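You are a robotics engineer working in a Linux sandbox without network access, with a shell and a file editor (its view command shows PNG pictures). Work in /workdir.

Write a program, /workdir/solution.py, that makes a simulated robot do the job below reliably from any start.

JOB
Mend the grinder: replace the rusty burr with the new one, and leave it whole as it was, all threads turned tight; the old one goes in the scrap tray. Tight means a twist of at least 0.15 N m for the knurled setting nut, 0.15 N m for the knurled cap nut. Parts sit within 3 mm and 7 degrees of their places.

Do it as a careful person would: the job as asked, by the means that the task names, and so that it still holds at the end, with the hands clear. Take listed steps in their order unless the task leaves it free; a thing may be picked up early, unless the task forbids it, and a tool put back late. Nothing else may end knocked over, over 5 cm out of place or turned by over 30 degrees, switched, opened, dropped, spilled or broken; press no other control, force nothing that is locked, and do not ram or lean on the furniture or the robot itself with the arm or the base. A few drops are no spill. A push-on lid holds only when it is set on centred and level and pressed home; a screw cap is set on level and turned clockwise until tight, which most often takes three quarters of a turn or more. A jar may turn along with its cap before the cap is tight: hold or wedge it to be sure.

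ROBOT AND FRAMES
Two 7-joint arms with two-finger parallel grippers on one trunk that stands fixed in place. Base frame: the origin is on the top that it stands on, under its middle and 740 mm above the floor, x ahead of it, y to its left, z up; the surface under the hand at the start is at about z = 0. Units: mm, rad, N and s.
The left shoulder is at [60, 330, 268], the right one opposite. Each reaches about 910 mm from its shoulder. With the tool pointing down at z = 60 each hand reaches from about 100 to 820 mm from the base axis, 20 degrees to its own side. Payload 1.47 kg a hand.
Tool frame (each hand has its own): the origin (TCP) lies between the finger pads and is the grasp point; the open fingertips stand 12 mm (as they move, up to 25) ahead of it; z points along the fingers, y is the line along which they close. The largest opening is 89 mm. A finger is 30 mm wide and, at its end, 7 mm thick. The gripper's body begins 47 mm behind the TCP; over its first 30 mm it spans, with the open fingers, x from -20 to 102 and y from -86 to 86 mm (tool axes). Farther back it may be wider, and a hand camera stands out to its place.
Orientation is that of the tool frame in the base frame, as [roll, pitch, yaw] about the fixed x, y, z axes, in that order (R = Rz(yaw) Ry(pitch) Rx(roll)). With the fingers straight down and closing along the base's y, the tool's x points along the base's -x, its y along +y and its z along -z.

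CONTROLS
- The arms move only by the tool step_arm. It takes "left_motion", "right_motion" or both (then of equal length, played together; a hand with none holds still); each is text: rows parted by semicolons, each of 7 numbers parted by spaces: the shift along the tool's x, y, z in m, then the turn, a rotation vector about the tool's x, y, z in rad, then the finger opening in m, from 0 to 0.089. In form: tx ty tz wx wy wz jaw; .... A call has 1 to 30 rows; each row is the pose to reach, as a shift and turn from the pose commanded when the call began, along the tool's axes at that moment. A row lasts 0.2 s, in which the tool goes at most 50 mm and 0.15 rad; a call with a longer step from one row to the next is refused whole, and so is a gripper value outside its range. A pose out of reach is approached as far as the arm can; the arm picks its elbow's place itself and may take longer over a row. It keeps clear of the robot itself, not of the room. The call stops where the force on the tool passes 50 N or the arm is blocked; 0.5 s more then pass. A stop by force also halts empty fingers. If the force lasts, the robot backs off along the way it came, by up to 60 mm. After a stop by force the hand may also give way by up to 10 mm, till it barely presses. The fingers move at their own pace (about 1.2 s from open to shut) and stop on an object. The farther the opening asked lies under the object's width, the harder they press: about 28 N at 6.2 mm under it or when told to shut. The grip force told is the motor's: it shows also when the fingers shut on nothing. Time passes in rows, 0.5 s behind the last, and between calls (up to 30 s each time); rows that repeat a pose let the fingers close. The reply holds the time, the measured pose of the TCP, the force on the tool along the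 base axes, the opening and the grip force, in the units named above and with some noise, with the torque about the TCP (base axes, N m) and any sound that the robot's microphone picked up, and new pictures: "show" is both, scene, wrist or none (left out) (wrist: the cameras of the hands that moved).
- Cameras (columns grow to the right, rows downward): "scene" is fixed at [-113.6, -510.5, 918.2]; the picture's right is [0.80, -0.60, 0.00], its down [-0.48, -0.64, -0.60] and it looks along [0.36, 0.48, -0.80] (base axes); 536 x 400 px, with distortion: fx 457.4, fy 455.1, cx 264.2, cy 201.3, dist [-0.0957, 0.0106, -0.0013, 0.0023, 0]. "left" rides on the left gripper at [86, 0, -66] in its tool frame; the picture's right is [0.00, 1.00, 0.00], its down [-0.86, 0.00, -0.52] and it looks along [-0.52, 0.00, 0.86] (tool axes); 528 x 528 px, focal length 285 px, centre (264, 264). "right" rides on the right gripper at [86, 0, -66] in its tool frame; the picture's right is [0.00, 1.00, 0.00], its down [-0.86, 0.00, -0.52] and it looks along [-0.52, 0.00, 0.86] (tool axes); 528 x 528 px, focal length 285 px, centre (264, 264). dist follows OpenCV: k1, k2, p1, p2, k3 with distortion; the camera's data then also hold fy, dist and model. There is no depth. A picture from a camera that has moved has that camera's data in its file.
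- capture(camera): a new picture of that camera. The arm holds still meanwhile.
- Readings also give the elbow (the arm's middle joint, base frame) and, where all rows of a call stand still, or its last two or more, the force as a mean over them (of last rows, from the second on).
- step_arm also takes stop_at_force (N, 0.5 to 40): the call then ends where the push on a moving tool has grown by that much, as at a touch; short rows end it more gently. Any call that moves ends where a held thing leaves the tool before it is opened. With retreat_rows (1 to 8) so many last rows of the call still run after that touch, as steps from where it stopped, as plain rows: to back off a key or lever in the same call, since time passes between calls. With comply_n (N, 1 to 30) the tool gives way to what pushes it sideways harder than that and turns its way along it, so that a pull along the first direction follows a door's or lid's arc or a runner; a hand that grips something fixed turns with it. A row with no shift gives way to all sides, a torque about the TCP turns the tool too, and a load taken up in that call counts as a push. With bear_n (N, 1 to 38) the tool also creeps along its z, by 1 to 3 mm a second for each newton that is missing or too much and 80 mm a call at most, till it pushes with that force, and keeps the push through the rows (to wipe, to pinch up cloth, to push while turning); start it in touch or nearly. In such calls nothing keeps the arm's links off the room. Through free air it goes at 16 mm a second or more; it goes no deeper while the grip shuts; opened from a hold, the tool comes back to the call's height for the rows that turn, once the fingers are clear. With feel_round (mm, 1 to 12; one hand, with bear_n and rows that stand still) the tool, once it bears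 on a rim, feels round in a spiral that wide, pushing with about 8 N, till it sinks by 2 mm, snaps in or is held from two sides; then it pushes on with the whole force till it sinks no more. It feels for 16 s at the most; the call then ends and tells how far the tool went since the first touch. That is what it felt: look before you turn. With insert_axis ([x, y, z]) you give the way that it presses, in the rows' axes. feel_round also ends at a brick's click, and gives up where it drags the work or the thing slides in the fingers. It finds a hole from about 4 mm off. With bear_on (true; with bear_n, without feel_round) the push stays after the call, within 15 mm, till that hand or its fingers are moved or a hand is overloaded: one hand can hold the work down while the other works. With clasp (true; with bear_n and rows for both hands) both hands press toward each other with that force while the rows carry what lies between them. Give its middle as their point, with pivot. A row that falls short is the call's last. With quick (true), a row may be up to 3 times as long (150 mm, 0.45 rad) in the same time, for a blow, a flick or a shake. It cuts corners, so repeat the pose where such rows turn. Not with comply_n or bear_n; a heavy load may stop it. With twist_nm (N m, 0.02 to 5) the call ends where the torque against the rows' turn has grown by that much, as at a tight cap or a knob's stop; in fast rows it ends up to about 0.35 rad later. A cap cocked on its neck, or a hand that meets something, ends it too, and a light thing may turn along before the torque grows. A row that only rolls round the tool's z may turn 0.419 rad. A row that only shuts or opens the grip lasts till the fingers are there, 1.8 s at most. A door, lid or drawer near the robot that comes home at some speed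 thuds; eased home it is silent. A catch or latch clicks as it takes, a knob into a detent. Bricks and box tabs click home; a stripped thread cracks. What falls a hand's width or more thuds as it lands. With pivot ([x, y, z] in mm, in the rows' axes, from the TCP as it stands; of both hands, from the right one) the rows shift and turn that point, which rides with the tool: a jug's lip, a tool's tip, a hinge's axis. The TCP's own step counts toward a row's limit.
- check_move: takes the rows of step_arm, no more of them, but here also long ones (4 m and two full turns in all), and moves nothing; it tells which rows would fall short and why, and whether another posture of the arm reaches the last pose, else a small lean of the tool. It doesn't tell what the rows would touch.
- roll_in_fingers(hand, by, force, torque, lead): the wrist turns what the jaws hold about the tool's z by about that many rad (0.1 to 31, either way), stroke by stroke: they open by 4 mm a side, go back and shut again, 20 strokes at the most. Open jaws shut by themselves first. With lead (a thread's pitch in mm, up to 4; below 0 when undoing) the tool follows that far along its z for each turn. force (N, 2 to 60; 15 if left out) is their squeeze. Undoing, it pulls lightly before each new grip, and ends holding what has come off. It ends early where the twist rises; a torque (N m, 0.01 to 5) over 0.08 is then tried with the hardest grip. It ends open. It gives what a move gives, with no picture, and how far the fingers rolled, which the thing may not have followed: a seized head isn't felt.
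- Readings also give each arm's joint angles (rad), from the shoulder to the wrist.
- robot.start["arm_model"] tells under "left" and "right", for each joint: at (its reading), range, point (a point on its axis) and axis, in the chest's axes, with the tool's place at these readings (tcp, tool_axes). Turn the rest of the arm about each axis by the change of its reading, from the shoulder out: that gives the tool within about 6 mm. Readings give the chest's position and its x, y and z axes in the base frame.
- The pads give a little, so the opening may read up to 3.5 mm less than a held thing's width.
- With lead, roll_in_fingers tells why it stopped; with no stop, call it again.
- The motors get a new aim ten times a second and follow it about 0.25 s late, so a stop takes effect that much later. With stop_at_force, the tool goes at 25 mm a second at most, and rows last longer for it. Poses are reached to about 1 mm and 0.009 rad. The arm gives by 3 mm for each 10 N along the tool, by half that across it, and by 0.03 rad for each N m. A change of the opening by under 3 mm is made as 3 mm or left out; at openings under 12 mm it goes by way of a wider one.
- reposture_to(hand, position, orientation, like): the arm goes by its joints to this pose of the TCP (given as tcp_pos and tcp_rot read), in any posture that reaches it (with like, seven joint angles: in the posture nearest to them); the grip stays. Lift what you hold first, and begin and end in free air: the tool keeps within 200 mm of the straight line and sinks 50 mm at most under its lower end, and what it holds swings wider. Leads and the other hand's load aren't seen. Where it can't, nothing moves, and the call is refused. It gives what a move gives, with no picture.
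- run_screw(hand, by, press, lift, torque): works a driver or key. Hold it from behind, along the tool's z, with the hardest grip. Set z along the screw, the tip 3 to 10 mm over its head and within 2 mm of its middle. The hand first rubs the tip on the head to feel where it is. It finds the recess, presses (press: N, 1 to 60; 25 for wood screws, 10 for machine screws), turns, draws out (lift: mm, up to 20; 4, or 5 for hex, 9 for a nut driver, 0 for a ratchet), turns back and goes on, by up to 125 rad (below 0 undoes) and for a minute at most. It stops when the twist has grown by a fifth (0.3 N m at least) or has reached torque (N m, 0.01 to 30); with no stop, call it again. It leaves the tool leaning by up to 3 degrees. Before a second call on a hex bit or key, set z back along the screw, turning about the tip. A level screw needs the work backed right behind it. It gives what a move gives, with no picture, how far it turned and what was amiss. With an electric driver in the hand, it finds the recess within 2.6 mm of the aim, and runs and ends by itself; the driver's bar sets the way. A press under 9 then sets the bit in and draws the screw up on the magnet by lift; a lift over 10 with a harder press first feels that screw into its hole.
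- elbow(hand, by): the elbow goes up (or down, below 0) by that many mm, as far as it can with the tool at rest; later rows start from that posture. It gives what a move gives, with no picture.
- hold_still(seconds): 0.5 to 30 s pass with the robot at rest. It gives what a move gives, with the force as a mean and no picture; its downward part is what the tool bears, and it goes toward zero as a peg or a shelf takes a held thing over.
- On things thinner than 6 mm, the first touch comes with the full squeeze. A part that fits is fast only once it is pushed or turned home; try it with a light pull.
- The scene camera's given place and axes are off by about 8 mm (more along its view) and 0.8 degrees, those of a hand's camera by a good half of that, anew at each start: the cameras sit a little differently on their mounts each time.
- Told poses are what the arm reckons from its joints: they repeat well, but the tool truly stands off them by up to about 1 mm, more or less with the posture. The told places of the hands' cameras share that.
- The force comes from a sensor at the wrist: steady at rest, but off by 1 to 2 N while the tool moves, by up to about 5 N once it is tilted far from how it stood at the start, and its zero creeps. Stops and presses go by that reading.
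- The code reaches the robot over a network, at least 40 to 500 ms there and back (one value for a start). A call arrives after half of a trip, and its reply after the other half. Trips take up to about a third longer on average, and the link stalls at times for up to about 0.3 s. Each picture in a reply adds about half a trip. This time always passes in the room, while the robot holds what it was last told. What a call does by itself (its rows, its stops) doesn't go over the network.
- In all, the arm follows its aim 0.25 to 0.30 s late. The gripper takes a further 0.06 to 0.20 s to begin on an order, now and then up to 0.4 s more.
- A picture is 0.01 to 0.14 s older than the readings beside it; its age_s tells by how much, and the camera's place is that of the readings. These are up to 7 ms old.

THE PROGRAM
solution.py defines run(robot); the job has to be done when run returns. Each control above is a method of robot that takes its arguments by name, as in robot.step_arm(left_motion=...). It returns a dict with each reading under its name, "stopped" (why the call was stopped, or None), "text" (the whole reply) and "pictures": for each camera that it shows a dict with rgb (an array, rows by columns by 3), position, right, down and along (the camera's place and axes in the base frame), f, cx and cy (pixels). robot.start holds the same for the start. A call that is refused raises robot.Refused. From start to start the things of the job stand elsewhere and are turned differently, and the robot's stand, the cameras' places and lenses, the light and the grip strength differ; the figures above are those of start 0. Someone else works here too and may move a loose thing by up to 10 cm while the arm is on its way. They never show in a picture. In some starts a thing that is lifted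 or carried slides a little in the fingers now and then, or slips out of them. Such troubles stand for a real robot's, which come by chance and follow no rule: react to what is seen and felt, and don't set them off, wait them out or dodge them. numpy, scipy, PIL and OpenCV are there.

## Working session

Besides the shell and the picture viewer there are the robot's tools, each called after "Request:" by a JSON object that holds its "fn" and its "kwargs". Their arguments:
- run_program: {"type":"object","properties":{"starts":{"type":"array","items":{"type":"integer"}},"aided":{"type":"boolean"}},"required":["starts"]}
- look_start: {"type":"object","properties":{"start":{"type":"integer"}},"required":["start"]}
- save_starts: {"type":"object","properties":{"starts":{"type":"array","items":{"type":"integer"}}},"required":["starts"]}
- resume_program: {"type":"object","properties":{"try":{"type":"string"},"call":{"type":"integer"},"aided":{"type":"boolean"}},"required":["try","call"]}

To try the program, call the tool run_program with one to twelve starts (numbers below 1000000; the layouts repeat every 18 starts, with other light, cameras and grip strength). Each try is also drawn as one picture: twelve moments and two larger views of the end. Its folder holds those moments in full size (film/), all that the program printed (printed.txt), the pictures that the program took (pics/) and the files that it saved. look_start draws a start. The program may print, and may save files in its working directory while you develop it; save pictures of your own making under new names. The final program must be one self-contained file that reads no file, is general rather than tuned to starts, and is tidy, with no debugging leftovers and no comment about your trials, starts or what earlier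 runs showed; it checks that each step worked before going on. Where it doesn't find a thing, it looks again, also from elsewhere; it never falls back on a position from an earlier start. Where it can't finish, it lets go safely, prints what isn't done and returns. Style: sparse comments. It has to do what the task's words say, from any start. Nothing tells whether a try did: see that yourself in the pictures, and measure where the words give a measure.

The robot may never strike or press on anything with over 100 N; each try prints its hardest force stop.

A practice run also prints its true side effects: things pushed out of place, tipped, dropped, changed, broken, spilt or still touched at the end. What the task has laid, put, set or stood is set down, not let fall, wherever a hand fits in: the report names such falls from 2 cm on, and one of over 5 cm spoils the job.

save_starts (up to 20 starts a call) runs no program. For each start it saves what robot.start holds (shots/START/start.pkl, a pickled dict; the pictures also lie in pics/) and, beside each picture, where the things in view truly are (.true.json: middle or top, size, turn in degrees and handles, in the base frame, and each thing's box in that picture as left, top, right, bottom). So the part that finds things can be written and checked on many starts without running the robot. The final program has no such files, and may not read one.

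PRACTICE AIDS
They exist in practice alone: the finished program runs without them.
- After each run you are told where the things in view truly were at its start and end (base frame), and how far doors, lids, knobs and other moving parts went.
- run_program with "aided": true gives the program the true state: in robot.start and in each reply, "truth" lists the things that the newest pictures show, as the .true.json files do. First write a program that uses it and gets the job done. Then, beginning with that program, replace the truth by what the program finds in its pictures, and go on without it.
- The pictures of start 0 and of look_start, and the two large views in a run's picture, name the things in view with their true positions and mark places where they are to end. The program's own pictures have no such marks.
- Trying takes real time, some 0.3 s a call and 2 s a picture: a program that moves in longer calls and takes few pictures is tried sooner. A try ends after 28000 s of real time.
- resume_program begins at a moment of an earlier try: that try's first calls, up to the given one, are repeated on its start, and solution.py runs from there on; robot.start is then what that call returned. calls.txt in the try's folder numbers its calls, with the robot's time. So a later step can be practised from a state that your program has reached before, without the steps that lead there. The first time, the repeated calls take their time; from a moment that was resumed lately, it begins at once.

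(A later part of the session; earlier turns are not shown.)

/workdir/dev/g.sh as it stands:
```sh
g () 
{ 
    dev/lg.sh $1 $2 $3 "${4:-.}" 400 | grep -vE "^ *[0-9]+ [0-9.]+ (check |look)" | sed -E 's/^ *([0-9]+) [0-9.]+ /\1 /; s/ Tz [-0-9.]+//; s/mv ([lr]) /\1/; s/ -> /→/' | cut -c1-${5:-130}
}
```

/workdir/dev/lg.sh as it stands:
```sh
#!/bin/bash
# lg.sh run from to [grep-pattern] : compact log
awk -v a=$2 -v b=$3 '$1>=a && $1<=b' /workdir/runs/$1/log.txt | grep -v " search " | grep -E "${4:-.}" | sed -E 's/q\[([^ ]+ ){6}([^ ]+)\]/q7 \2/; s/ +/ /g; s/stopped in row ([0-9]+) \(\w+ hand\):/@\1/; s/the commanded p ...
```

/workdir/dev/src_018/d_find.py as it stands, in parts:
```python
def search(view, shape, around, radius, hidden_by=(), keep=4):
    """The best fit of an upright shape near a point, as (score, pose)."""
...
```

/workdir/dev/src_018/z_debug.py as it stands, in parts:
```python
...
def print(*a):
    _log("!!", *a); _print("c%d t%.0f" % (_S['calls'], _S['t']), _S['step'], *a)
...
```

```bash
cd /workdir; source dev/g.sh; g 019_start20 398 420 . 200; echo; g 019_start6 398 420 . 200; grep -n "50 N\|passed" runs/019_start6/log.txt | head -3 | cut -c1-300
```

```text
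398 l3 [0. 0. 0.] 0.05→[179.2,-140.6,196.7] q7 -2.68 F [-0.5 -0.7 0.8] o 26.0 
399 l3 [0. 0. 0.] 0.00→[179.4,-139.7,196.8] q7 -2.68 F [-0.1 -0.4 0.7] o 44.1 
400 l2 [-0.1 0.1 -35.8] 0.00→[179.2,-139.8,233.2] q7 -2.73 F [0. 0.2 0.7] o 44.1 
400 == verify cap nut
401 check_grinder [179.4 -140.8 -0. ] y42.1 t0.0 TRUE[[179,-140] y-138.0 t0 z[0,181]]
401 on_grinder cap nut 169.0 TRUE[[179,-140] y-88.0 t0 z[170,190]]
401 == line_up crank
402 l1 [0. 0. 0.] 0.00→[179.4,-139.7,233] q7 -2.72 F [-0. 0.1 0.6] o 47.2 
403 l5 [0. 0. 0.] -1.70→[179.6,-140.6,232.9] q7 -1.03 F [-0.2 -0.7 0.6] o 47.2 
404 l4 [0.5 -0.4 -1.6] 0.00→[179.1,-141,234.2] q7 -1.03 F [-0.1 -0.1 0.6] o 47.2 
405 check_grinder [179.6 -140.7 -0. ] y42.2 t0.0 TRUE[[179,-140] y-138.0 t0 z[0,181]]
405 note_yaw crank -144.7 TRUE[[149,-162] y-145.0 t0 z[158,193]]
406 l4 [-0.3 -0.1 0. ] 0.00→[179.2,-140.9,234.2] q7 -1.04 F [0. -0.1 0.6] o 38.0 
407 l8 [-0.1 -0. 37. ] 0.00→[179.4,-140.4,197.5] q7 -1.00 F [0. 0. 0.7] o 38.0 
408 l3 [0. 0. 0.] 0.00→[179,-140,197.4] q7 -1.00 F [-0.9 1.5 1.2] o 25.6 
409 l11 [0. 0. -0.2] -0.90→[179,-139.9,197.5] q7 -0.12 F [-2.8 2.7 1.2] o 25.2 
410 l3 [0. 0. 0.] 0.00→[179.9,-140.1,197.5] q7 -0.11 F [-0.5 0.4 0.6] o 43.7 
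411 l2 [-0. -0. -35.] 0.00→[180.5,-141,232.5] q7 -0.14 F [-0.1 -0.1 0.6] o 43.7 
412 l11 [46.7 55.1 -1. ] 0.90→[128.1,-190.6,233.6] q7 -0.80 F [0. -0. 0.8] o 79.6 
413 l4 [0.1 0. -0. ] 0.00→[128.2,-190.6,233.6] q7 -0.80 F [-0. 0. 0.7] o 79.6 
414 l7 [0.1 0.1 31.1] 0.00→[128.2,-190.6,233.6] q7 -0.80 F [-0.1 0. 0.8] o 79.6 
414 !! the left arm fell short
414 == back_off 
415 l1 [0. 0. 0.] 0.00→[128.2,-190.6,233.6] q7 -0.80 F [-0. 0.1 0.7] o 79.6 
415 == line_up crank
416 l1 [0. 0. 0.] 0.00→[128.2,-190.6,233.6] q7 -0.80 F [-0. 0. 0.7] o 79.6 
417 l6 [0. 0. 0.] -2.40→[128.3,-190.5,233.4] q7 -0.64 F [0.2 0.1 0.7] o 79.6 
417 !! the left arm fell short
417 == back_off 
418 l1 [0. 0. 0.] 0.00→[128.3,-190.5,233.4] q7 -0.64 F [0.1 0.1 0.7] o 79.6 
418 == line_up crank
419 l1 [0. 0. 0.] 0.00→[128.2,-190.5,233.4] q7 -0.64 F [0.1 0. 0.7] o 79.6 
420 l6 [0. 0. 0.] -2.24→[128.3,-190.5,233.4] q7 -0.64 F [0.2 0.1 0.7] o 79.6 
420 !! the left arm fell short
420 == back_off 

398 l3 [0. 0. 0.] 0.00→[177.6,-128.1,197.3] q7 -0.82 F [0.3 0.6 0.1] o 43.6 
399 l2 [0. -0.1 -35.1] 0.00→[178.2,-128.4,232.7] q7 -0.83 F [0.2 -0.1 -0.2] o 43.6 
399 == verify cap nut
400 check_grinder [177.9 -128.3 -0. ] y69.0 t0.0 TRUE[[178,-128] y-111.0 t0 z[0,181]]
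400 on_grinder cap nut 169.5 TRUE[[178,-128] y33.0 t0 z[170,190]]
400 == line_up crank
401 l10 [-0.1 -0. -1.8] -0.91→[178.2,-128.5,234.8] q7 -0.02 F [-0.1 -0.1 -0.2] o 46.5 
402 check_grinder [177.7 -128.4 -0. ] y69.7 t0.0 TRUE[[178,-128] y-111.0 t0 z[0,181]]
402 note_yaw crank -120.3 TRUE[[160,-160] y-120.0 t0 z[158,193]]
403 l4 [0.1 0.2 -0. ] -0.00→[178.1,-128.5,234.7] q7 -0.02 F [0. -0.1 -0.2] o 37.6 
404 l8 [0. 0.1 37.2] -0.00→[177.9,-127.8,196.7] q7 0.01 F [0. -0.1 -0.1] o 37.6 
405 l3 [0. 0. 0.] 0.00→[178.3,-128.1,196.8] q7 0.01 F [1.1 1.1 0.5] o 25.7 
406 l11 [0. 0. -0.2] -0.90→[178.7,-128.9,197] q7 0.80 F [2.3 -1.8 0. ] o 25.1 
407 l3 [0. 0. 0.] 0.00→[177.5,-128.5,197.7] q7 0.80 F [0.3 -0.3 -0.2] o 43.6 
408 l2 [0. -0.1 -35.1] 0.00→[177.8,-128.3,232.3] q7 0.78 F [0.3 0.3 -0.4] o 43.6 
409 l11 [47.1 54.6 -1. ] 0.90→[154.6,-196.8,233.4] q7 -0.00 F [0. -0. -0.1] o 79.5 
410 l4 [-0. 0. 0.] 0.00→[154.6,-196.7,233.4] q7 -0.00 F [0.1 0.1 -0.2] o 79.5 
411 l7 [-0. 0. 31.] 0.00→[154.6,-196.6,222.5] q7 0.02 F [0. 0.1 0. ] o 79.5 
411 !! the left arm fell short
411 == back_off 
412 l3 [-0. -0. -10.1] 0.00→[154.9,-196.7,232.2] q7 0.01 F [-0.2 -0.1 -0.3] o 79.5 
412 == line_up crank
413 l1 [-0. -0. -0.1] 0.00→[154.9,-196.7,232] q7 0.01 F [-0.1 -0.1 -0.3] o 79.5 
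414 l5 [0. 0. 0.] -1.93→[155.1,-196.8,232.5] q7 1.74 F [-0.1 0. -0.1] o 79.5 
415 l20 [135.1 -677.1 -165.9] -0.00→[293.3,479.6,397.9] q7 0.94 F [0. -0.1 0.1] o 79.5 
416 l1 [-0.7 -0.1 -0.4] -0.00→[292.7,480.2,399] q7 0.94 F [-0.1 0.1 -0.1] o 79.5 
419 r1 [0. 0. 0.] 0.00→[289.9,-480.4,400.4] q7 -0.38 F [0.3 0.7 -0.5] o 45.9 
420 r3 [0. 0. 0.] -1.21→[290.1,-480.7,399.9] q7 -1.41 F [0.2 0.6 -0.7] o 45.9 
```

```bash
cd /workdir; source dev/g.sh; g 019_start9 396 432 . 200; g 019_start9 432 650 "note_yaw|!!|check_grinder" 150
```

```text
396 l4 [0.1 0.2 0. ] 0.00→[214.5,85.2,234.9] q7 1.33 F [-0. -0.2 0. ] o 37.6 
397 l8 [0.1 -0.1 37.2] 0.00→[214.9,85.6,197.1] q7 1.33 F [0. -0.4 0.1] o 37.6 
398 l3 [0. 0. 0.] 0.00→[214.8,85.7,197.1] q7 1.33 F [-0. -0.1 0.2] o 25.9 
399 l11 [0. 0. -0.2] -0.90→[214.7,85.1,197.2] q7 2.13 F [-0.1 -0.6 0. ] o 25.3 
400 l3 [0. 0. 0.] 0.00→[215.3,85.9,197.2] q7 2.13 F [-0.1 -0.3 -0.1] o 43.5 
401 l2 [0. -0.1 -35.1] 0.00→[215.1,85.8,233.1] q7 2.13 F [0. -0.3 0.1] o 43.5 
402 l11 [-46.5 -55.2 -0.7] 0.90→[146.6,60.6,233] q7 1.50 F [-0.1 0.1 -0.1] o 79.5 
403 l4 [0.1 0.1 0. ] -0.00→[146.7,60.6,233.1] q7 1.50 F [0.1 0. -0. ] o 79.5 
404 l7 [0.1 0.1 30.9] -0.00→[147.9,60.2,202.4] q7 1.50 F [-0.1 -0.1 0.1] o 79.5 
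405 l3 [0. 0. 0.] 0.00→[147.1,61,201.8] q7 1.50 F [-1.5 2.7 1.3] o 24.8 
406 l3 [0. 0. 0.] 0.00→[148,60.4,201.9] q7 1.50 F [-0.5 0.3 -0. ] o 44.8 
407 l5 [71.8 -2.2 -32. ] -0.00→[214.8,85.6,234.2] q7 1.34 F [0.3 0. 0.1] o 44.8 
408 !! the grinder has moved
408 == back_off 
409 l1 [0. 0. 0.] 0.00→[214.6,85.5,234.1] q7 1.34 F [-0.1 -0.2 0.1] o 44.8 
409 == line_up crank
410 l2 [-2.8 3. -0.1] -0.06→[213.3,80.8,234] q7 1.41 F [-0.3 -0.2 0.1] o 44.8 
411 check_grinder [213.5 81.1 -0. ] y23.8 t0.0 TRUE[[214,82] y-158.0 t0 z[0,181]]
411 note_yaw crank -163.7 TRUE[[179,71] y-164.0 t0 z[158,193]]
412 l5 [-71.7 4.6 0.8] 0.00→[147.9,50.3,233.5] q7 1.56 F [-0.5 -0.5 -0. ] o 79.5 
413 l4 [0.1 0.1 0. ] -0.00→[148.1,50.3,233.5] q7 1.56 F [0.1 -0.2 0. ] o 79.5 
414 l7 [0.1 0. 31. ] 0.00→[148.6,50.1,203.1] q7 1.56 F [-0.1 -0.2 0.1] o 79.5 
415 l3 [0. 0. 0.] 0.00→[147.9,50.8,202.3] q7 1.56 F [-1.9 3. 1.6] o 24.0 
416 l3 [0. 0. 0.] 0.00→[148.3,50.1,202.4] q7 1.57 F [-0.5 0.3 0.1] o 45.1 
417 l5 [71.9 -4.2 -31.8] -0.00→[213.9,81.8,234.2] q7 1.40 F [0.4 -0.1 -0.2] o 45.1 
418 !! the grinder has moved
418 == back_off 
419 l1 [0. 0. 0.] 0.00→[213.8,81.8,234.1] q7 1.40 F [-0.1 -0.3 -0.1] o 45.1 
419 == line_up crank
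420 l2 [-3.9 2.8 -0.1] -0.06→[210.8,77.3,234.7] q7 1.47 F [-0.1 -0.2 -0.1] o 45.1 
421 check_grinder [210.9 77.1 -0. ] y26.1 t0.0 TRUE[[211,77] y-154.0 t0 z[0,181]]
421 note_yaw crank -157.9 TRUE[[178,63] y-158.0 t0 z[158,193]]
422 l4 [0. 0. 0.] -1.33→[210.9,77.7,233.9] q7 2.64 F [0. -0.3 0. ] o 45.1 
423 l4 [-0.3 -0.1 -0. ] -0.00→[211.2,77.3,233.9] q7 2.64 F [0.2 -0.2 0. ] o 38.1 
424 l8 [-0. -0.1 36.9] -0.00→[211,76.6,196.9] q7 2.65 F [0.2 -0.3 0.2] o 38.1 
425 l3 [0. 0. 0.] 0.00→[211.5,76.9,197.5] q7 2.65 F [1.9 0.4 0.1] o 25.6 
425 == screw_on cap nut
426 l19 [0.4 -0.3 0.4] 1.82→[211.5,76.7,197.4] q7 2.65 F [0.7 -1.1 0.2] o 25.6 @2 the torque grew by the amount asked; 
427 l3 [0. 0. 0.] 0.05→[211.5,76.8,197.4] q7 2.61 F [-0.2 -0.4 0.2] o 25.6 
428 l3 [0. 0. 0.] 0.05→[211.4,76.8,197.4] q7 2.56 F [0.2 -0.1 0.3] o 25.9 
429 l3 [0. 0. 0.] 0.05→[211.4,76.8,197.4] q7 2.52 F [-0.3 -0.2 0.2] o 25.9 
430 l3 [0. 0. 0.] 0.05→[211.4,76.9,197.4] q7 2.47 F [-0.5 -0.4 0.1] o 25.9 
431 l3 [0. 0. 0.] 0.05→[211.3,76.9,197.4] q7 2.43 F [-0.2 -0.1 0.1] o 25.9 
432 l3 [0. 0. 0.] 0.05→[211.3,76.9,197.4] q7 2.38 F [-0. -0.2 0.2] o 25.6 
446 check_grinder [211.1 77.3 -0. ] y25.4 t0.0 TRUE[[211,77] y-154.0 t0 z[0,181]]
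446 note_yaw crank -159.5 TRUE[[177,64] y-160.0 t0 z[158,193]]
459 check_grinder [210.5 75.2 -0. ] y28.6 t0.0 TRUE[[211,75] y-152.0 t0 z[0,181]]
484 check_grinder [210.3 75.1 -0. ] y27.7 t0.0 TRUE[[211,75] y-152.0 t0 z[0,181]]
484 note_yaw crank -157.8 TRUE[[177,61] y-158.0 t0 z[158,193]]
497 check_grinder [209.5 73.3 -0. ] y29.5 t0.0 TRUE[[210,73] y-151.0 t0 z[0,181]]
522 check_grinder [209.7 73. -0. ] y30.0 t0.0 TRUE[[210,73] y-151.0 t0 z[0,181]]
522 note_yaw crank -155.6 TRUE[[177,58] y-156.0 t0 z[158,193]]
535 check_grinder [209.3 71.7 -0. ] y32.0 t0.0 TRUE[[209,72] y-148.0 t0 z[0,181]]
558 !! the crank is not turned as it was
564 check_grinder [209.7 71.7 -0. ] y32.9 t0.0 TRUE[[209,72] y-148.0 t0 z[0,181]]
564 note_yaw crank -152.8 TRUE[[177,54] y-153.0 t0 z[158,193]]
577 check_grinder [209.2 70. -0. ] y33.6 t0.0 TRUE[[209,70] y-147.0 t0 z[0,181]]
604 check_grinder [209.3 69.9 -0. ] y33.6 t0.0 TRUE[[209,70] y-147.0 t0 z[0,181]]
604 note_yaw crank -150.6 TRUE[[178,51] y-150.0 t0 z[158,193]]
617 check_grinder [209.1 70. -0. ] y33.5 t0.0 TRUE[[209,70] y-147.0 t0 z[0,181]]
644 check_grinder [209.2 70. -0. ] y33.9 t0.0 TRUE[[209,70] y-147.0 t0 z[0,181]]
644 note_yaw crank -148.6 TRUE[[178,50] y-148.0 t0 z[158,193]]
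```

```bash
cd /workdir; source dev/g.sh; for s in 13 6 15 19 20 25; do echo == $s; g 019_start$s 330 700 "note_yaw crank|== line_up|== put_on c" 150; done; grep -n "stopped\|passe" runs/019_start6/log.txt | grep -v touch | head -3 | cut -c1-330;  g 019_start6 420 460 . 200
```

```text
== 13
384 == line_up crank
388 note_yaw crank -41.1 TRUE[[206,102] y-41.0 t0 z[158,193]]
428 note_yaw crank -32.1 TRUE[[208,105] y-33.0 t0 z[158,193]]
== 6
400 == line_up crank
402 note_yaw crank -120.3 TRUE[[160,-160] y-120.0 t0 z[158,193]]
412 == line_up crank
422 note_yaw crank -119.4 TRUE[[160,-160] y-120.0 t0 z[158,193]]
454 note_yaw crank -108.8 TRUE[[166,-163] y-110.0 t0 z[158,193]]
== 15
374 == put_on crank
392 note_yaw crank -158.6 TRUE[[155,-159] y-158.0 t8 z[149,196]]
392 == put_on cap nut
451 == line_up crank
453 note_yaw crank -166.1 TRUE[[156,-154] y-166.0 t0 z[158,193]]
493 note_yaw crank -160.5 TRUE[[156,-157] y-160.0 t0 z[158,193]]
== 19
341 == put_on crank
357 note_yaw crank -124.9 TRUE[[284,98] y-125.0 t8 z[149,196]]
357 == put_on cap nut
414 == line_up crank
418 note_yaw crank -132.2 TRUE[[281,102] y-133.0 t0 z[158,193]]
454 note_yaw crank -123.3 TRUE[[285,99] y-124.0 t0 z[158,193]]
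== 20
340 note_yaw crank -136.9 TRUE[[151,-166] y-137.0 t8 z[149,196]]
340 == put_on cap nut
401 == line_up crank
405 note_yaw crank -144.7 TRUE[[149,-162] y-145.0 t0 z[158,193]]
415 == line_up crank
418 == line_up crank
421 == line_up crank
424 == line_up crank
427 == line_up crank
430 == line_up crank
== 25
372 == line_up crank
374 note_yaw crank -76.3 TRUE[[270,59] y-76.0 t0 z[158,193]]
414 note_yaw crank -66.9 TRUE[[275,61] y-67.0 t0 z[158,193]]
390: 294  644.0    mv l 26 [0.  0.  0.6] 2.51 -> [178.2, -128.2, 173.6] q[-0.04 0.61 1.54 2.08 -0.68 1.15 0.46] F [ 1.7 -1.4  0.6] Tz -0.06 o 31.4 stopped in row 24 (left hand): the torque grew by the amount asked; the commanded pose is now the measured one
505: 381  829.5    mv l 26 [0.  0.  0.5] 2.52 -> [177.7, -128.3, 197.5] q[-0.03 0.89 1.70 2.01 -0.90 1.39 -0.08] F [ 1.   0.6 -0.2] Tz -0.13 o 25.1 stopped in row 4 (left hand): the torque grew by the amount asked; the commanded pose is now the measured one
569: 434  916.9    mv r 26 [-0.4  0.1  0.5] 2.60 -> [177.5, -128.0, 197.1] q[0.95 -0.87 0.08 2.81 0.07 1.20 -2.07] F [-0.1  1.1 -0.2] Tz -0.08 o 26.1 stopped in row 5 (right hand): the torque grew by the amount asked; the commanded pose is now the measured one
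420 r3 [0. 0. 0.] -1.21→[290.1,-480.7,399.9] q7 -1.41 F [0.2 0.6 -0.7] o 45.9 
421 r17 [290.6 -227.8 166.4] 0.00→[177.9,-128.5,233.4] q7 -0.58 F [0.1 1.5 -0.8] o 45.9 
422 check_grinder [177.8 -128.5 -0. ] y70.7 t0.0 TRUE[[178,-128] y-111.0 t0 z[0,181]]
422 note_yaw crank -119.4 TRUE[[160,-160] y-120.0 t0 z[158,193]]
423 r5 [-72. 3.5 0.7] -0.00→[156.3,-196.8,232.7] q7 -0.65 F [-0.1 -0.1 -0.7] o 79.9 
424 r4 [-0.1 -0.1 -0. ] -0.00→[156.3,-196.8,232.8] q7 -0.65 F [0.2 0.8 -0.7] o 79.9 
425 r7 [-0.1 -0.1 30.8] -0.00→[156.1,-197.2,202] q7 -0.64 F [0.3 0.9 -0.9] o 79.9 
426 r3 [0. 0. 0.] 0.00→[156.1,-197.1,202.3] q7 -0.64 F [0.2 1. -0.6] o 24.1 
427 r3 [0. 0. 0.] 0.00→[156.1,-197.1,202.2] q7 -0.64 F [0.3 1. -0.7] o 44.9 
428 r5 [71.9 -3.6 -32. ] -0.00→[177.8,-128.2,233.8] q7 -0.58 F [0.5 1.5 -0.5] o 44.9 
429 check_grinder [177.8 -128.3 0. ] y69.6 t0.0 TRUE[[178,-128] y-111.0 t0 z[0,181]]
430 r6 [0. 0. 0.] -2.22→[178,-128.4,234.2] q7 -2.39 F [0.1 0.8 -0.2] o 44.9 
431 r4 [0. 0.2 -0. ] 0.00→[177.9,-128.4,234.2] q7 -2.39 F [0.2 0.7 -0.4] o 38.0 
432 r8 [-0. 0. 36.9] 0.00→[177.9,-128.3,197.4] q7 -2.40 F [0.1 0.7 -0.4] o 38.0 
433 r3 [0. 0. 0.] 0.00→[177.6,-128.3,197.2] q7 -2.39 F [-0.3 1.5 -0.5] o 26.1 
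433 == screw_on cap nut
434 r26 [-0.4 0.1 0.5] 2.60→[177.5,-128,197.1] q7 -2.07 F [-0.1 1.1 -0.2] o 26.1 @5 the torque grew by the amount asked; 
435 r3 [0. 0. 0.] 0.05→[177.5,-128,197.1] q7 -2.03 F [0.5 0.9 -0.3] o 26.1 
436 r3 [0. 0. 0.] 0.05→[177.5,-128,197] q7 -1.99 F [0.5 1.4 -0.4] o 26.1 
437 r3 [0. 0. 0.] 0.05→[177.5,-127.9,197] q7 -1.95 F [0.3 1.1 -0.4] o 26.1 
438 r3 [0. 0. 0.] 0.05→[177.5,-127.9,196.9] q7 -1.91 F [0.4 1. -0.5] o 26.1 
439 r3 [0. 0. 0.] 0.05→[177.3,-127.8,197] q7 -1.86 F [-0.1 1.1 -0.7] o 26.1 
440 r3 [0. 0. 0.] 0.05→[177.2,-127.7,197] q7 -1.82 F [-0.1 1.2 -0.7] o 26.1 
441 r3 [0. 0. 0.] 0.05→[177.2,-127.6,196.9] q7 -1.78 F [0.2 1.2 -0.4] o 26.1 
442 r3 [0. 0. 0.] 0.05→[177.1,-127.5,196.9] q7 -1.74 F [0.2 1.2 -0.4] o 25.7 
443 r3 [0. 0. 0.] 0.05→[177.6,-127.8,196.9] q7 -1.70 F [-1. 2.6 -0.6] o 25.7 
444 r3 [0. 0. 0.] 0.05→[177.8,-128,196.9] q7 -1.66 F [0.9 1. -0.4] o 25.1 
445 r3 [0. 0. 0.] 0.05→[177.6,-127.9,196.8] q7 -1.62 F [0.1 1.2 -0.6] o 25.1 
446 r3 [0. 0. 0.] 0.05→[177.5,-127.8,196.8] q7 -1.57 F [0.1 1.3 -0.7] o 25.1 
447 r3 [0. 0. 0.] 0.05→[177.5,-127.7,196.8] q7 -1.53 F [0.5 1.2 -0.6] o 25.1 
448 r3 [0. 0. 0.] 0.05→[177.4,-127.6,196.8] q7 -1.49 F [0.2 1.3 -0.6] o 25.1 
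449 r3 [0. 0. 0.] 0.05→[177.5,-127.5,196.7] q7 -1.45 F [0.3 0.9 -0.4] o 25.7 
450 r3 [0. 0. 0.] 0.05→[177.1,-127.4,196.5] q7 -1.41 F [2.4 3.6 -0.6] o 25.7 
451 r3 [0. 0. 0.] 0.00→[177.3,-128.7,197.3] q7 -1.41 F [0.4 1.2 -0.8] o 43.9 
452 r2 [-0.1 0. -35.4] 0.00→[177.5,-128.5,233.1] q7 -1.40 F [0.3 0.7 -0.5] o 43.9 
453 r11 [-0.2 0.2 -1.7] 1.04→[178.1,-128.2,234.2] q7 -0.56 F [0.2 0.8 -0.6] o 46.9 
454 check_grinder [178. -128.5 0. ] y69.3 t0.0 TRUE[[178,-128] y-111.0 t0 z[0,181]]
454 note_yaw crank -108.8 TRUE[[166,-163] y-110.0 t0 z[158,193]]
454 == leave 
454 == back_off 
455 r1 [0. 0. 0.] 0.00→[178,-128.1,234.1] q7 -0.56 F [0.2 0.8 -0.6] o 46.9 
456 r1 [0. 0. 0.] 0.00→[178,-128.1,234.1] q7 -0.56 F [0.2 0.8 -0.5] o 46.9 
457 r3 [0. 0. 0.] 1.21→[177.7,-128,234.2] q7 0.41 F [0.2 0.4 -0.4] o 46.9 
458 r16 [112.7 352.2 -164.6] -0.00→[291,-480.3,399.5] q7 -0.39 F [0.5 0.3 -0.2] o 46.9 
```

```bash
cd /workdir; ls runs/019_start6 | grep -v "^[0-9]"; sed -n '414,420p;456,462p' runs/019_start6/calls.txt | cut -c1-260; grep -n -i "force" runs/019_start6/calls.txt | grep -v "stop_at_force" | head -5 | cut -c1-250; grep -E "^ *(39[5-9]|40[0-5]|42[6-9]|43[0-9]|44[0-5]) " runs/019_start9/log.txt | grep mv | sed -E 's/.*\] ([-0-9.]+) ->.* ([-0-9.]+)\] F.*Tz ([-0-9.]+) o ([0-9.]+).*/\1,\3/' | tr '\n' ' '; source dev/g.sh;  g 019_start9 300 396 "note_yaw"
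```

```text
calls.txt
film
film.png
log.txt
pics
printed.txt
solution.py
414 878.6 s step_arm
415 883.3 s step_arm
416 884.1 s step_arm
417 886.0 s reposture_to
418 887.9 s elbow
419 888.9 s step_arm
420 890.1 s step_arm
456 945.3 s step_arm
457 946.6 s step_arm
458 950.4 s step_arm
459 952.5 s reposture_to
0.00,0.0 0.00,0.0 0.00,0.0 -0.90,-0.24 0.00,0.0 0.00,-0.01 0.90,0.01 -0.00,0.0 -0.00,0.0 0.00,0.01 1.82,-0.05 0.05,0.21 0.05,0.16 0.05,0.18 0.05,0.13 0.05,0.11 0.05,0.07 0.05,0.1 0.05,-0.02 0.05,0.14 0.05,0.23 0.05,0.25 0.05,0.18 0.05,0.13 0.05,0.19 0.05,0.15 0.05,0.12 0.00,0.01 0.00,-0.01 0.53,0.0 315 note_yaw crank -161.3 TRUE[[179,73] y-161.0 t8 z[149,196]]
395 note_yaw crank -168.6 TRUE[[179,78] y-169.0 t0 z[158,193]]
```

```bash
cd /workdir; grep -n "stopped" runs/019_start6/log.txt | grep -v "touch\|torque grew" | cut -c1-330; cat runs/019_start6/printed.txt | tail -5; grep -v step_arm runs/019_start6/calls.txt | grep -v "capture\|check_move"; python3 - <<'P'
import re
for l in open('/workdir/runs/019_start6/log.txt'):
    m=re.search(r' F \[([^\]]*)\]',l)
    if m and max(abs(float(x)) for x in m.group(1).split())>12: print(l[:220])
P
```

```text
c411 t875 line_up crank the left arm fell short
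end t952 calls 459
10 31.1 s reposture_to
11 32.0 s elbow
187 402.0 s reposture_to
188 403.7 s elbow
221 461.0 s reposture_to
222 462.8 s elbow
417 886.0 s reposture_to
418 887.9 s elbow
459 952.5 s reposture_to
```

View /workdir/runs/019_start6/film.png

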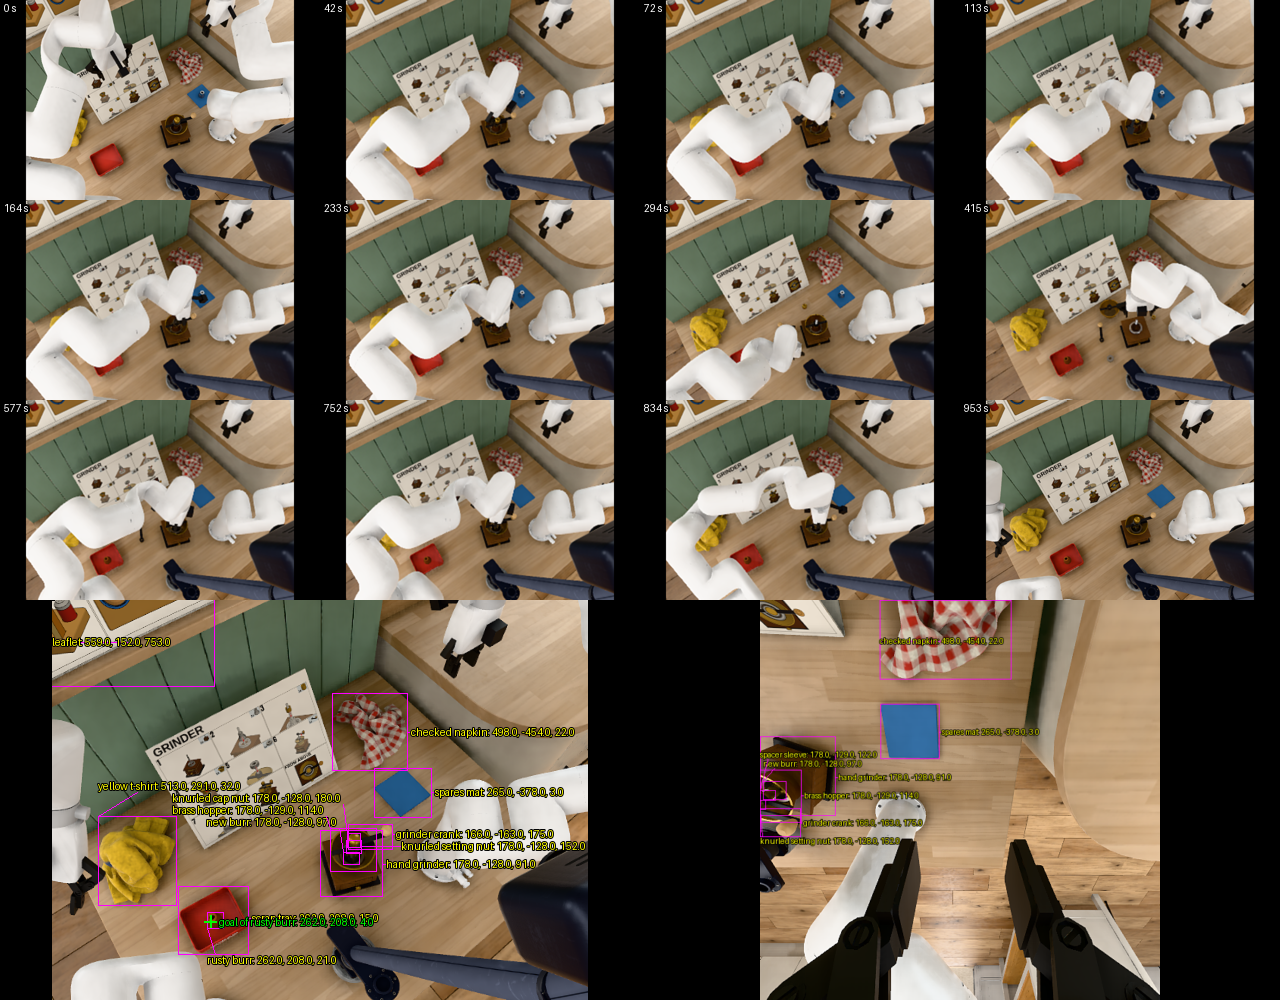

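```bash
cd /workdir; grep -E "^ *(9|12|186|189|190|220|223|224|416|419|458) " runs/019_start6/log.txt | grep mv | cut -c1-170; sed -n '186,188p;220,222p' runs/019_start6/calls.txt;  for s in 13 15 20 19; do grep -B1 -E "reposture|elbow" runs/019_start$s/calls.txt | tr '\n' ' '; echo; done
```

```text
   9   29.2    mv r 10 [-40.  250.  -49.9] 0.00 -> [289.5, -479.8, 400.0] q[-0.03 -0.70 -0.32 2.10 -0.20 1.71 -0.31] F [-0.  -0.9  0. ] Tz -0.01 o 88.8 
  12   32.8    mv l 1 [0. 0. 0.] 0.00 -> [330.0, 229.9, 349.9] q[0.50 -0.64 -0.10 2.25 -0.06 1.53 0.42] F [ 0.2 -0.4  0.2] Tz 0.0 o 88.8 
 186  400.4    mv l 15 [-205.8 -268.3 -242.6] -0.29 -> [289.6, 479.7, 400.2] q[0.18 -0.76 -0.43 2.10 -0.29 1.75 -0.19] F [0.5 0.1 0.8] Tz 0.0 o 37.0 
 189  406.8    mv r 12 [ -69.3 -326.4  100. ] -0.83 -> [220.5, -153.3, 299.9] q[0.34 -0.91 0.32 2.50 0.25 1.52 -0.30] F [ 0.3  1.2 -0.2] Tz 0.01 o 88.8 
 220  459.0    mv r 16 [-237.7  327.3  -68.5] 0.78 -> [290.5, -480.1, 400.3] q[-0.13 -0.67 -0.27 2.10 -0.17 1.70 -0.36] F [0.3 0.1 0.4] Tz -0.01 o 38.9 
 224  464.3    mv l 1 [0. 0. 0.] 0.00 -> [290.6, 480.2, 399.8] q[-0.10 -0.68 -0.29 2.10 -0.18 1.70 -0.34] F [ 0.8 -0.2  0.6] Tz -0.01 o 39.9 
 416  884.1    mv l 1 [-0.7 -0.1 -0.4] -0.00 -> [292.7, 480.2, 399.0] q[-1.42 1.54 2.75 1.92 -0.84 2.60 0.94] F [-0.1  0.1 -0.1] Tz 0.0 o 79.5 
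 419  888.9    mv r 1 [0. 0. 0.] 0.00 -> [289.9, -480.4, 400.4] q[-0.17 -0.67 -0.24 2.10 -0.15 1.70 -0.38] F [ 0.3  0.7 -0.5] Tz 0.0 o 45.9 
 458  950.4    mv r 16 [ 112.7  352.2 -164.6] -0.00 -> [291.0, -480.3, 399.5] q[-0.19 -0.67 -0.23 2.10 -0.15 1.69 -0.39] F [ 0.5  0.3 -0.2] Tz 0.0 o 46.9 
186 400.4 s step_arm
187 402.0 s reposture_to
188 403.7 s elbow
220 459.0 s step_arm
221 461.0 s reposture_to
222 462.8 s elbow
9 29.6 s step_arm 10 31.0 s reposture_to 11 32.0 s elbow -- 430 934.5 s step_arm 431 936.0 s reposture_to 
9 28.9 s step_arm 10 31.0 s reposture_to 11 32.1 s elbow -- 200 414.9 s step_arm 201 416.6 s reposture_to 202 418.3 s elbow -- 248 490.5 s step_arm 249 492.5 s reposture_to 250 494.3 s elbow -- 497 1060.5 s step_arm 498 1061.7 s reposture_to 
9 30.0 s step_arm 10 32.1 s reposture_to 11 33.0 s elbow -- 191 400.5 s step_arm 192 401.7 s reposture_to 193 403.5 s elbow -- 226 458.7 s step_arm 227 460.8 s reposture_to 228 462.5 s elbow 
17 61.7 s step_arm 18 63.3 s reposture_to 19 64.3 s elbow -- 458 1016.0 s step_arm 459 1017.8 s reposture_to 
```

```bash
cd /workdir; for s in 6 20 15 9 25; do echo == $s; awk '/== (take_off|put_on|line_up|leave)/{print last; } / mv /{match($0,/q\[[^]]*\]/); last=$1" "$4" "substr($0,RSTART,RLENGTH)}' runs/019_start$s/log.txt | awk '{printf "%s%s %s %s %s | ", $1,$2,$3,$4,$5}' | cut -c1-520; echo; done; grep -E "^ *(40[1-9]|41[0-5]) " runs/019_start6/log.txt | grep mv | cut -c1-140
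```

```text
== 6
26l q[0.95 -0.01 0.36 | 69l q[0.77 0.56 0.36 | 87l q[0.58 -0.07 0.45 | 131l q[0.83 -0.30 0.49 | 148l q[0.78 0.29 0.21 | 164l q[1.07 0.65 0.35 | 184l q[0.48 -0.10 -0.02 | 218r q[0.32 -0.47 0.55 | 240l q[0.35 0.01 0.97 | 254l q[0.34 0.02 0.99 | 304l q[-0.09 0.65 1.69 | 322l q[-0.07 0.76 1.73 | 399l q[0.00 1.00 1.81 | 412l q[0.29 0.83 1.55 | 453r q[0.48 -0.98 0.43 | 

== 20
26l q[1.11 0.03 0.21 | 70l q[0.76 0.09 0.23 | 90l q[1.00 0.63 0.18 | 134l q[0.98 -0.29 0.32 | 153l q[1.19 0.33 -0.20 | 169l q[1.03 0.03 -0.28 | 189l q[1.07 -0.12 -0.27 | 224r q[0.08 -0.60 0.56 | 243l q[0.53 0.07 0.81 | 257l q[0.38 0.08 0.97 | 312l q[0.07 0.17 1.32 | 339l q[-0.03 0.34 1.49 | 400l q[0.39 0.08 0.96 | 415l q[0.65 0.27 0.89 | 418l q[0.67 0.26 0.86 | 421l q[0.67 0.27 0.86 | 424l q[0.67 0.27 0.86 | 427l q[0.67 0.27 0.86 | 430l q[0.67 0.27 0.86 | 432l q[0.67 0.27 0.86 | 

== 15
26l q[0.98 0.05 0.33 | 72l q[0.76 0.25 0.21 | 92l q[0.90 -0.16 0.28 | 139l q[0.99 0.62 0.10 | 160l q[0.63 -0.00 0.18 | 176l q[0.96 0.65 0.32 | 198l q[0.29 -0.17 0.19 | 245r q[0.47 -0.56 0.55 | 268l q[0.60 0.09 0.73 | 279l q[0.34 -0.17 0.45 | 319l q[0.81 0.08 0.51 | 373l q[0.44 0.11 0.90 | 391l q[1.11 0.07 0.19 | 450l q[0.65 0.09 0.67 | 492l q[0.64 0.09 0.69 | 

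== 9
24l q[0.14 -0.86 0.62 | 72l q[0.47 0.05 0.92 | 92l q[0.39 -0.18 0.10 | 140l q[0.63 0.21 0.31 | 161l q[1.23 0.21 0.20 | 177l q[1.09 0.09 0.01 | 198l q[0.50 -0.18 -0.77 | 219l q[1.10 -0.29 0.10 | 235l q[0.87 -0.65 0.11 | 251l q[1.03 -0.65 -0.02 | 298l q[1.49 -0.71 -0.41 | 314l q[1.09 -0.64 -0.10 | 392l q[0.93 -0.65 0.06 | 409l q[1.03 -0.64 -0.02 | 419l q[1.02 -0.64 -0.00 | 560l q[0.82 -0.61 0.19 | 643l q[1.57 -0.67 -0.44 | 

== 25
24l q[0.33 -0.65 0.42 | 75l q[0.75 -0.03 0.59 | 91l q[0.46 -0.27 -0.18 | 139l q[0.66 0.21 0.28 | 156l q[0.90 0.17 0.54 | 174l q[1.08 -0.28 0.20 | 196l q[-0.06 -0.18 -0.16 | 217l q[0.61 -0.52 0.50 | 233l q[0.74 -0.56 0.10 | 247l q[0.53 -0.57 0.29 | 296l q[0.50 -0.59 0.31 | 310l q[0.56 -0.58 0.26 | 371l q[0.61 -0.57 0.22 | 413l q[0.50 -0.58 0.30 | 

 401  855.7    mv l 10 [-0.1 -0.  -1.8] -0.91 -> [178.2, -128.5, 234.8] q[-0.04 0.82 1.75 1.95 -0.82 1.44 -0.02] F [-0.1 -0.1 -0.2] Tz 0.0 o
 403  858.6    mv l 4 [ 0.1  0.2 -0. ] -0.00 -> [178.1, -128.5, 234.7] q[-0.04 0.82 1.75 1.95 -0.82 1.44 -0.02] F [ 0.  -0.1 -0.2] Tz 0.0 o 
 404  860.9    mv l 8 [ 0.   0.1 37.2] -0.00 -> [177.9, -127.8, 196.7] q[-0.03 0.84 1.68 2.02 -0.86 1.36 0.01] F [ 0.  -0.1 -0.1] Tz 0.0 o 3
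 405  862.7    mv l 3 [0. 0. 0.] 0.00 -> [178.3, -128.1, 196.8] q[-0.03 0.84 1.68 2.01 -0.86 1.36 0.01] F [1.1 1.1 0.5] Tz 0.04 o 25.7 
 406  865.6    mv l 11 [ 0.   0.  -0.2] -0.90 -> [178.7, -128.9, 197.0] q[-0.06 0.65 1.61 2.04 -0.70 1.23 0.80] F [ 2.3 -1.8  0. ] Tz -0.02 
 407  867.2    mv l 3 [0. 0. 0.] 0.00 -> [177.5, -128.5, 197.7] q[-0.07 0.65 1.62 2.04 -0.70 1.23 0.80] F [ 0.3 -0.3 -0.2] Tz -0.01 o 43.6 
 408  868.4    mv l 2 [  0.   -0.1 -35.1] 0.00 -> [177.8, -128.3, 232.3] q[-0.09 0.64 1.69 1.98 -0.67 1.31 0.78] F [ 0.3  0.3 -0.4] Tz 0.0 o
 409  871.9    mv l 11 [47.1 54.6 -1. ] 0.90 -> [154.6, -196.8, 233.4] q[0.29 0.82 1.53 1.70 -0.83 1.46 -0.00] F [ 0.  -0.  -0.1] Tz -0.02 o
 410  873.3    mv l 4 [-0.  0.  0.] 0.00 -> [154.6, -196.7, 233.4] q[0.29 0.82 1.54 1.70 -0.83 1.46 -0.00] F [ 0.1  0.1 -0.2] Tz -0.01 o 79.
 411  874.8    mv l 7 [-0.  0. 31.] 0.00 -> [154.6, -196.6, 222.5] q[0.29 0.84 1.54 1.72 -0.85 1.45 0.02] F [0.  0.1 0. ] Tz 0.0 o 79.5 
 412  876.0    mv l 3 [ -0.   -0.  -10.1] 0.00 -> [154.9, -196.7, 232.2] q[0.29 0.83 1.55 1.70 -0.84 1.46 0.01] F [-0.2 -0.1 -0.3] Tz 0.0 o 
 413  876.9    mv l 1 [-0.  -0.  -0.1] 0.00 -> [154.9, -196.7, 232.0] q[0.29 0.83 1.55 1.70 -0.84 1.46 0.01] F [-0.1 -0.1 -0.3] Tz 0.0 o 79.
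 414  878.6    mv l 5 [0. 0. 0.] -1.93 -> [155.1, -196.8, 232.5] q[0.37 0.52 1.25 1.73 -0.51 1.28 1.74] F [-0.1  0.  -0.1] Tz 0.0 o 79.5 
 415  883.3    mv l 20 [ 135.1 -677.1 -165.9] -0.00 -> [293.3, 479.6, 397.9] q[-1.42 1.54 2.74 1.92 -0.84 2.60 0.94] F [ 0.  -0.1  0.1] Tz -
```

```bash
cd /workdir; source dev/g.sh; g 019_start15 272 300 . 210; echo; g 019_start19 244 262 "hold|!!|spot|==" 210
```

```text
272 spot hopper True [350.6 19.9 0. ] y-46.9 t0.0 TRUE[[351,20] y-47.0 t0 z[0,67]]
273 l4 [-0.2 0.3 -0. ] -0.00→[351,19.7,122.6] q7 0.01 F [-0.3 -0.2 0.4] o 35.8 
274 l10 [-0.1 0.1 45. ] -0.00→[351,19.5,77] q7 0.07 F [-0.5 -0.5 0.4] o 35.8 
275 l3 [0. 0. 0.] 0.00→[351.2,19.5,77.3] q7 0.06 F [-0.2 -0.4 0.7] o 24.0 
276 l2 [-0. -0. -15.] 0.00→[350.5,20.1,93.1] q7 0.03 F [-0.1 -0.1 -1.2] o 24.0 
276 == slip_on hopper
277 l5 [-0.1 0.1 -190.9] 0.00→[350.3,20.1,227.6] q7 -0.07 F [-0.1 -0.3 0.1] o 0.0 @4 the held thing left the tool; 
277 !! the hopper has left the left hand
277 == back_off 
278 l3 [0. 0. 0.] 0.00→[350.6,19.9,227.7] q7 -0.07 F [-0.3 -0.4 0.2] o 45.1 
279 l1 [0. 0. -5.] 0.00→[350.2,20.2,232] q7 -0.07 F [-0.7 -0.4 0.2] o 45.1 
279 == put_on hopper
279 == locate hopper
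281 l2 [-0.4 0.3 -1.5] -0.00→[350,19.8,233.6] q7 -0.07 F [-0.3 -0.5 0.4] o 88.3 
282 guesses n9040 0.73 [347. -6.] t1 | 0.57 [454. 226.] t69 | 0.56 [465. 158.] t69 TRUE[[348,-5] y-40.0 t0 z[0,67]]
282 == inspect hopper
284 l10 [17.1 19.3 96.7] -0.56→[347.2,-5.2,137.1] q7 0.62 F [-1. -0.3 0.2] o 88.3 
287 l3 [-0.1 -0. -95.3] 0.00→[347.5,-5.7,233] q7 0.55 F [-0.8 -0.3 0. ] o 88.3 
288 l3 [0. 0. 0.] 1.20→[348,-5.4,233] q7 -0.65 F [-0.8 -0.3 0.1] o 88.3 
289 l6 [0.1 0.1 95.4] -0.00→[346.7,-5.2,136.9] q7 -0.58 F [-0.6 -0.3 0.4] o 88.3 
290 guesses n429 0.74 [347. -5.] t0 | 0.29 [341. -4.] t68 | 0.27 [342. -5.] t155 TRUE[[348,-5] y-40.0 t0 z[0,67]]
290 guesses n429 0.75 [347. -5.] t0 | 0.30 [346. -1.] t156 | 0.29 [340. -5.] t71 TRUE[[348,-5] y-40.0 t0 z[0,67]]
290 spot hopper True [346.9 -5.2 0. ] y-41.1 t0.0 TRUE[[348,-5] y-40.0 t0 z[0,67]]
290 inspect hopper True [346.9 -5.2 0. ] y-41.1 t0.0 mid [346.9 -5.2 0. ] TRUE[[348,-5] y-40.0 t0 z[0,67]]
290 == pick_up hopper
291 best_grip left hopper tw 0.1 lean -0.00 crowd 0
292 l13 [-0.4 0.3 14.8] -0.75→[346.5,-5.1,122.7] q7 0.18 F [-0.9 -0.4 0.5] o 43.5 
293 spot hopper False [346.9 -5.2 0. ] y-41.1 t0.0 TRUE[[323,27] y-41.0 t0 z[0,67]]
293 == locate hopper
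295 l4 [0.1 -0.1 -111.5] 0.15→[347.3,-4.8,233.7] q7 -0.04 F [-0.8 -0.4 0.3] o 89.0 
296 guesses n6867 0.75 [323. 27.] t0 | 0.57 [451. 231.] t68 | 0.44 [266. 132.] t70 TRUE[[323,27] y-41.0 t0 z[0,67]]
296 == inspect hopper
298 l10 [-40.1 -2.5 96.2] -0.61→[322.5,26.4,137.5] q7 0.54 F [-0.5 -0.4 0.6] o 89.0 

245 check_hold spacer sleeve True hold [0.2 -0.3 37.7] 0.92 world [309.2 -20.1 41.6] y-57.3 t1.6 TRUE[[309,-20] y136.0 t1 z[41,57]]
251 spot spacer sleeve True [309.5 -19.8 0. ] y0.0 t0.0 TRUE[[310,-20] y136.0 t0 z[0,16]]
251 !! the spacer sleeve did not sit well in the fingers
251 == back_off 
254 == put_on spacer sleeve
254 == pick_up spacer sleeve
257 spot spacer sleeve True [310. -19.7 0. ] y0.0 t0.0 TRUE[[310,-20] y136.0 t0 z[0,16]]
261 == slip_on spacer sleeve
```

```bash
cd /workdir; grep -l "has left" runs/*/log.txt | grep -v 018_ | while read f; do echo $f; grep -B4 "has left" $f | grep "mv" | tail -2 | sed -E 's/q\[[^]]*\]//' | cut -c1-260; done; for s in 13 6 15 19 20 25 9; do grep -A7 "torque grew" runs/019_start$s/log.txt | grep mv | sed -E 's/.*Tz ([-0-9.]+) o ([0-9.]+)( stopped)?.*/\3\1/' | tr '\n' ' '; echo; done
```

```text
runs/011_start5/log.txt
 208  474.7    mv l 2 [ -6.4   0.  -13.6] 0.00 -> [257.3, -182.3, 66.4]  F [ 0.6 -0.1  0.5] Tz 0.03 o 19.6 
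 210  476.8    mv l 20 [-262.2  214.   -80.3] -1.63 -> [257.5, -182.3, 233.0]  F [0.7 0.  1. ] Tz 0.03 o 0.0 stopped in row 5 (left hand): the held thing left the tool; the commanded pose is now the measured one
runs/015_start3/log.txt
 332  648.6    mv l 3 [0. 0. 0.] 0.00 -> [329.5, -199.8, 27.1]  F [-0.9  0.2  0.1] Tz -0.01 o 22.1 
 333  649.9    mv l 2 [  0.   0. -15.] 0.00 -> [329.5, -200.1, 42.6]  F [-1.   0.4 -0.3] Tz -0.01 o 0.0 stopped in row 2 (left hand): the held thing left the tool; the commanded pose is now the measured one
runs/015_start5/log.txt
 335  731.9    mv l 2 [  0.  -0. -15.] 0.00 -> [329.3, 20.6, 42.4]  F [-0.9  0.3 -0.2] Tz 0.0 o 22.0 
 336  733.6    mv l 11 [-130.9  -52.3 -191.1] -0.11 -> [329.5, 20.1, 223.7]  F [-0.9  0.3  0.3] Tz 0.0 o 0.0 stopped in row 5 (left hand): the held thing left the tool; the commanded pose is now the measured one
runs/019_start15/log.txt
 276  535.2    mv l 2 [ -0.  -0. -15.] 0.00 -> [350.5, 20.1, 93.1]  F [-0.1 -0.1 -1.2] Tz 0.0 o 24.0 
 277  536.5    mv l 5 [  -0.1    0.1 -190.9] 0.00 -> [350.3, 20.1, 227.6]  F [-0.1 -0.3  0.1] Tz 0.0 o 0.0 stopped in row 4 (left hand): the held thing left the tool; the commanded pose is now the measured one
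 stopped0.01 0.07 0.15 0.19 0.13 0.04 0.0 0.13  stopped-0.11 0.1 0.07 0.13 0.14 0.23 0.26 0.17  stopped-0.07 0.12 0.06 0.08 0.07 0.15 0.17 0.22 
 stopped-0.06 0.06 0.1 0.11 0.15 0.22 0.29 0.22  stopped-0.13 0.12 0.14 0.16 0.16 0.2 0.3 0.21  stopped-0.08 0.09 0.09 0.14 0.09 0.16 0.18 0.05 
 stopped-0.13 0.14 0.15 0.2 0.16 0.13 0.08 0.03  stopped-0.12 0.09 0.09 0.09 0.19 0.14 0.23 0.2  stopped-0.11 0.07 0.07 0.08 0.07 0.0 0.08 0.09 
 stopped-0.05 0.1 0.11 0.24 0.16 0.23 0.23 0.17  stopped0.03 0.09 0.09 0.12 0.12 0.13 0.22 0.21  stopped-0.06 0.11 0.09 0.12 0.1 0.09 0.08 0.06 
 stopped-0.13 0.07 0.16 0.27 0.11 0.08 0.03 0.09  stopped-0.1 0.08 0.11 0.1 0.16 0.08 0.12 0.04 
 stopped-0.03 0.04 0.05 0.1 0.13 0.16 0.2 0.25  stopped-0.06 0.05 0.08 0.12 0.11 0.15 0.21 0.22  stopped-0.07 0.12 0.07 0.15 0.12 0.12 0.05 0.09 
 stopped-0.17 0.21 0.25 0.31 0.01 0.0  stopped-0.09 0.07 0.09 0.11 0.18 0.18 0.15 0.21  stopped-0.16 0.13 0.06 0.04 0.0 0.15 0.24 0.21  stopped-0.05 0.21 0.16 0.18 0.13 0.11 0.07 0.1  stopped-0.07 0.23 0.18 0.14 0.17 0.1 0.12 0.07  stopped0.01 0.25 0.23 0.21 0.16 0.12 0.08 0.08  stopped-0.07 0.2 0.16 0.14 0.1 0.12 0.06 0.02  stopped-0.13 0.24 0.2 0.21 0.23 0.14 0.15 0.12  stopped-0.18 0.25 0.2 0.19 0.18 0.19 0.13 0.13 
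```

```bash
cd /workdir; cat > dev/tq.py <<'P'
import re,sys,glob
for f in sorted(glob.glob('/workdir/runs/%s*/log.txt'%sys.argv[1])):
    out=[];on=False
    for l in open(f):
        if ' mv ' not in l: continue
        m=re.search(r'Tz ([-0-9.]+) o ([0-9.]+)',l)
        if 'torque grew' in l: on=True; out.append(['nut' if float(m.group(2))>29 else 'cap']); continue
        if on and re.search(r'mv . 3 \[0. 0. 0.\] 0.0[1-9]',l): out[-1].append('%d'%round(float(m.group(1))*100))
        else: on=False
    print(f.split('/')[-2]); [print('   ',' '.join(o)) for o in out[:5]]
P
python3 dev/tq.py 019
```

```text
019_start13
    nut 7 15 19 13 4 0 13 14 17 35
    cap 10 7 13 14 23 26 17 22 23 19 11 7 8 4 0 13
    cap 12 6 8 7 15 17 22 22 23 14 19 13 9 15 9 5
019_start15
    nut 14 15 20 16 13 8 3 4 20 25 39
    cap 9 9 9 19 14 23 20 19 17 16 11 10 4 3 8 20
    cap 7 7 8 7 0 8 9 11 15 24 21 21 15 17 18 15
019_start19
    nut 10 11 24 16 23 23 17 20 14 4 15 30 46
    cap 9 9 12 12 13 22 21 20 22 21 20 16 20 12 14 4
    cap 11 9 12 10 9 8 6 15 20 18 19 32
019_start20
    nut 7 16 27 11 8 3 9 -1 10 25 26 37
    cap 8 11 10 16 8 12 4 1 6 13 17 30 24 16 14 21
019_start22
019_start25
    nut 4 5 10 13 16 20 25 28 35
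    cap 5 8 12 11 15 21 22 25 23 22 20 22 15 14 8 5
    cap 12 7 15 12 12 5 9 -1 15 16 13 21 17 22 15 14
019_start6
    nut 6 10 11 15 22 29 22 34
    cap 12 14 16 16 20 30 21 26 25 19 17 13 13 8 8 19
    cap 9 9 14 9 16 18 5 9 2 8 14 21 22 25 26 24
019_start9
    nut 21 25 31
    cap 7 9 11 18 18 15 21 20 15 16 14 9 9 8 0 9
    cap 13 6 4 0 15 24 21 20 17 20 19 13 8 8 3 17
    cap 21 16 18 13 11 7 10 -2 14 23 25 18 13 19 15 12
    cap 23 18 14 17 10 12 7 6 20 29 18 25 16 12 14 8
```

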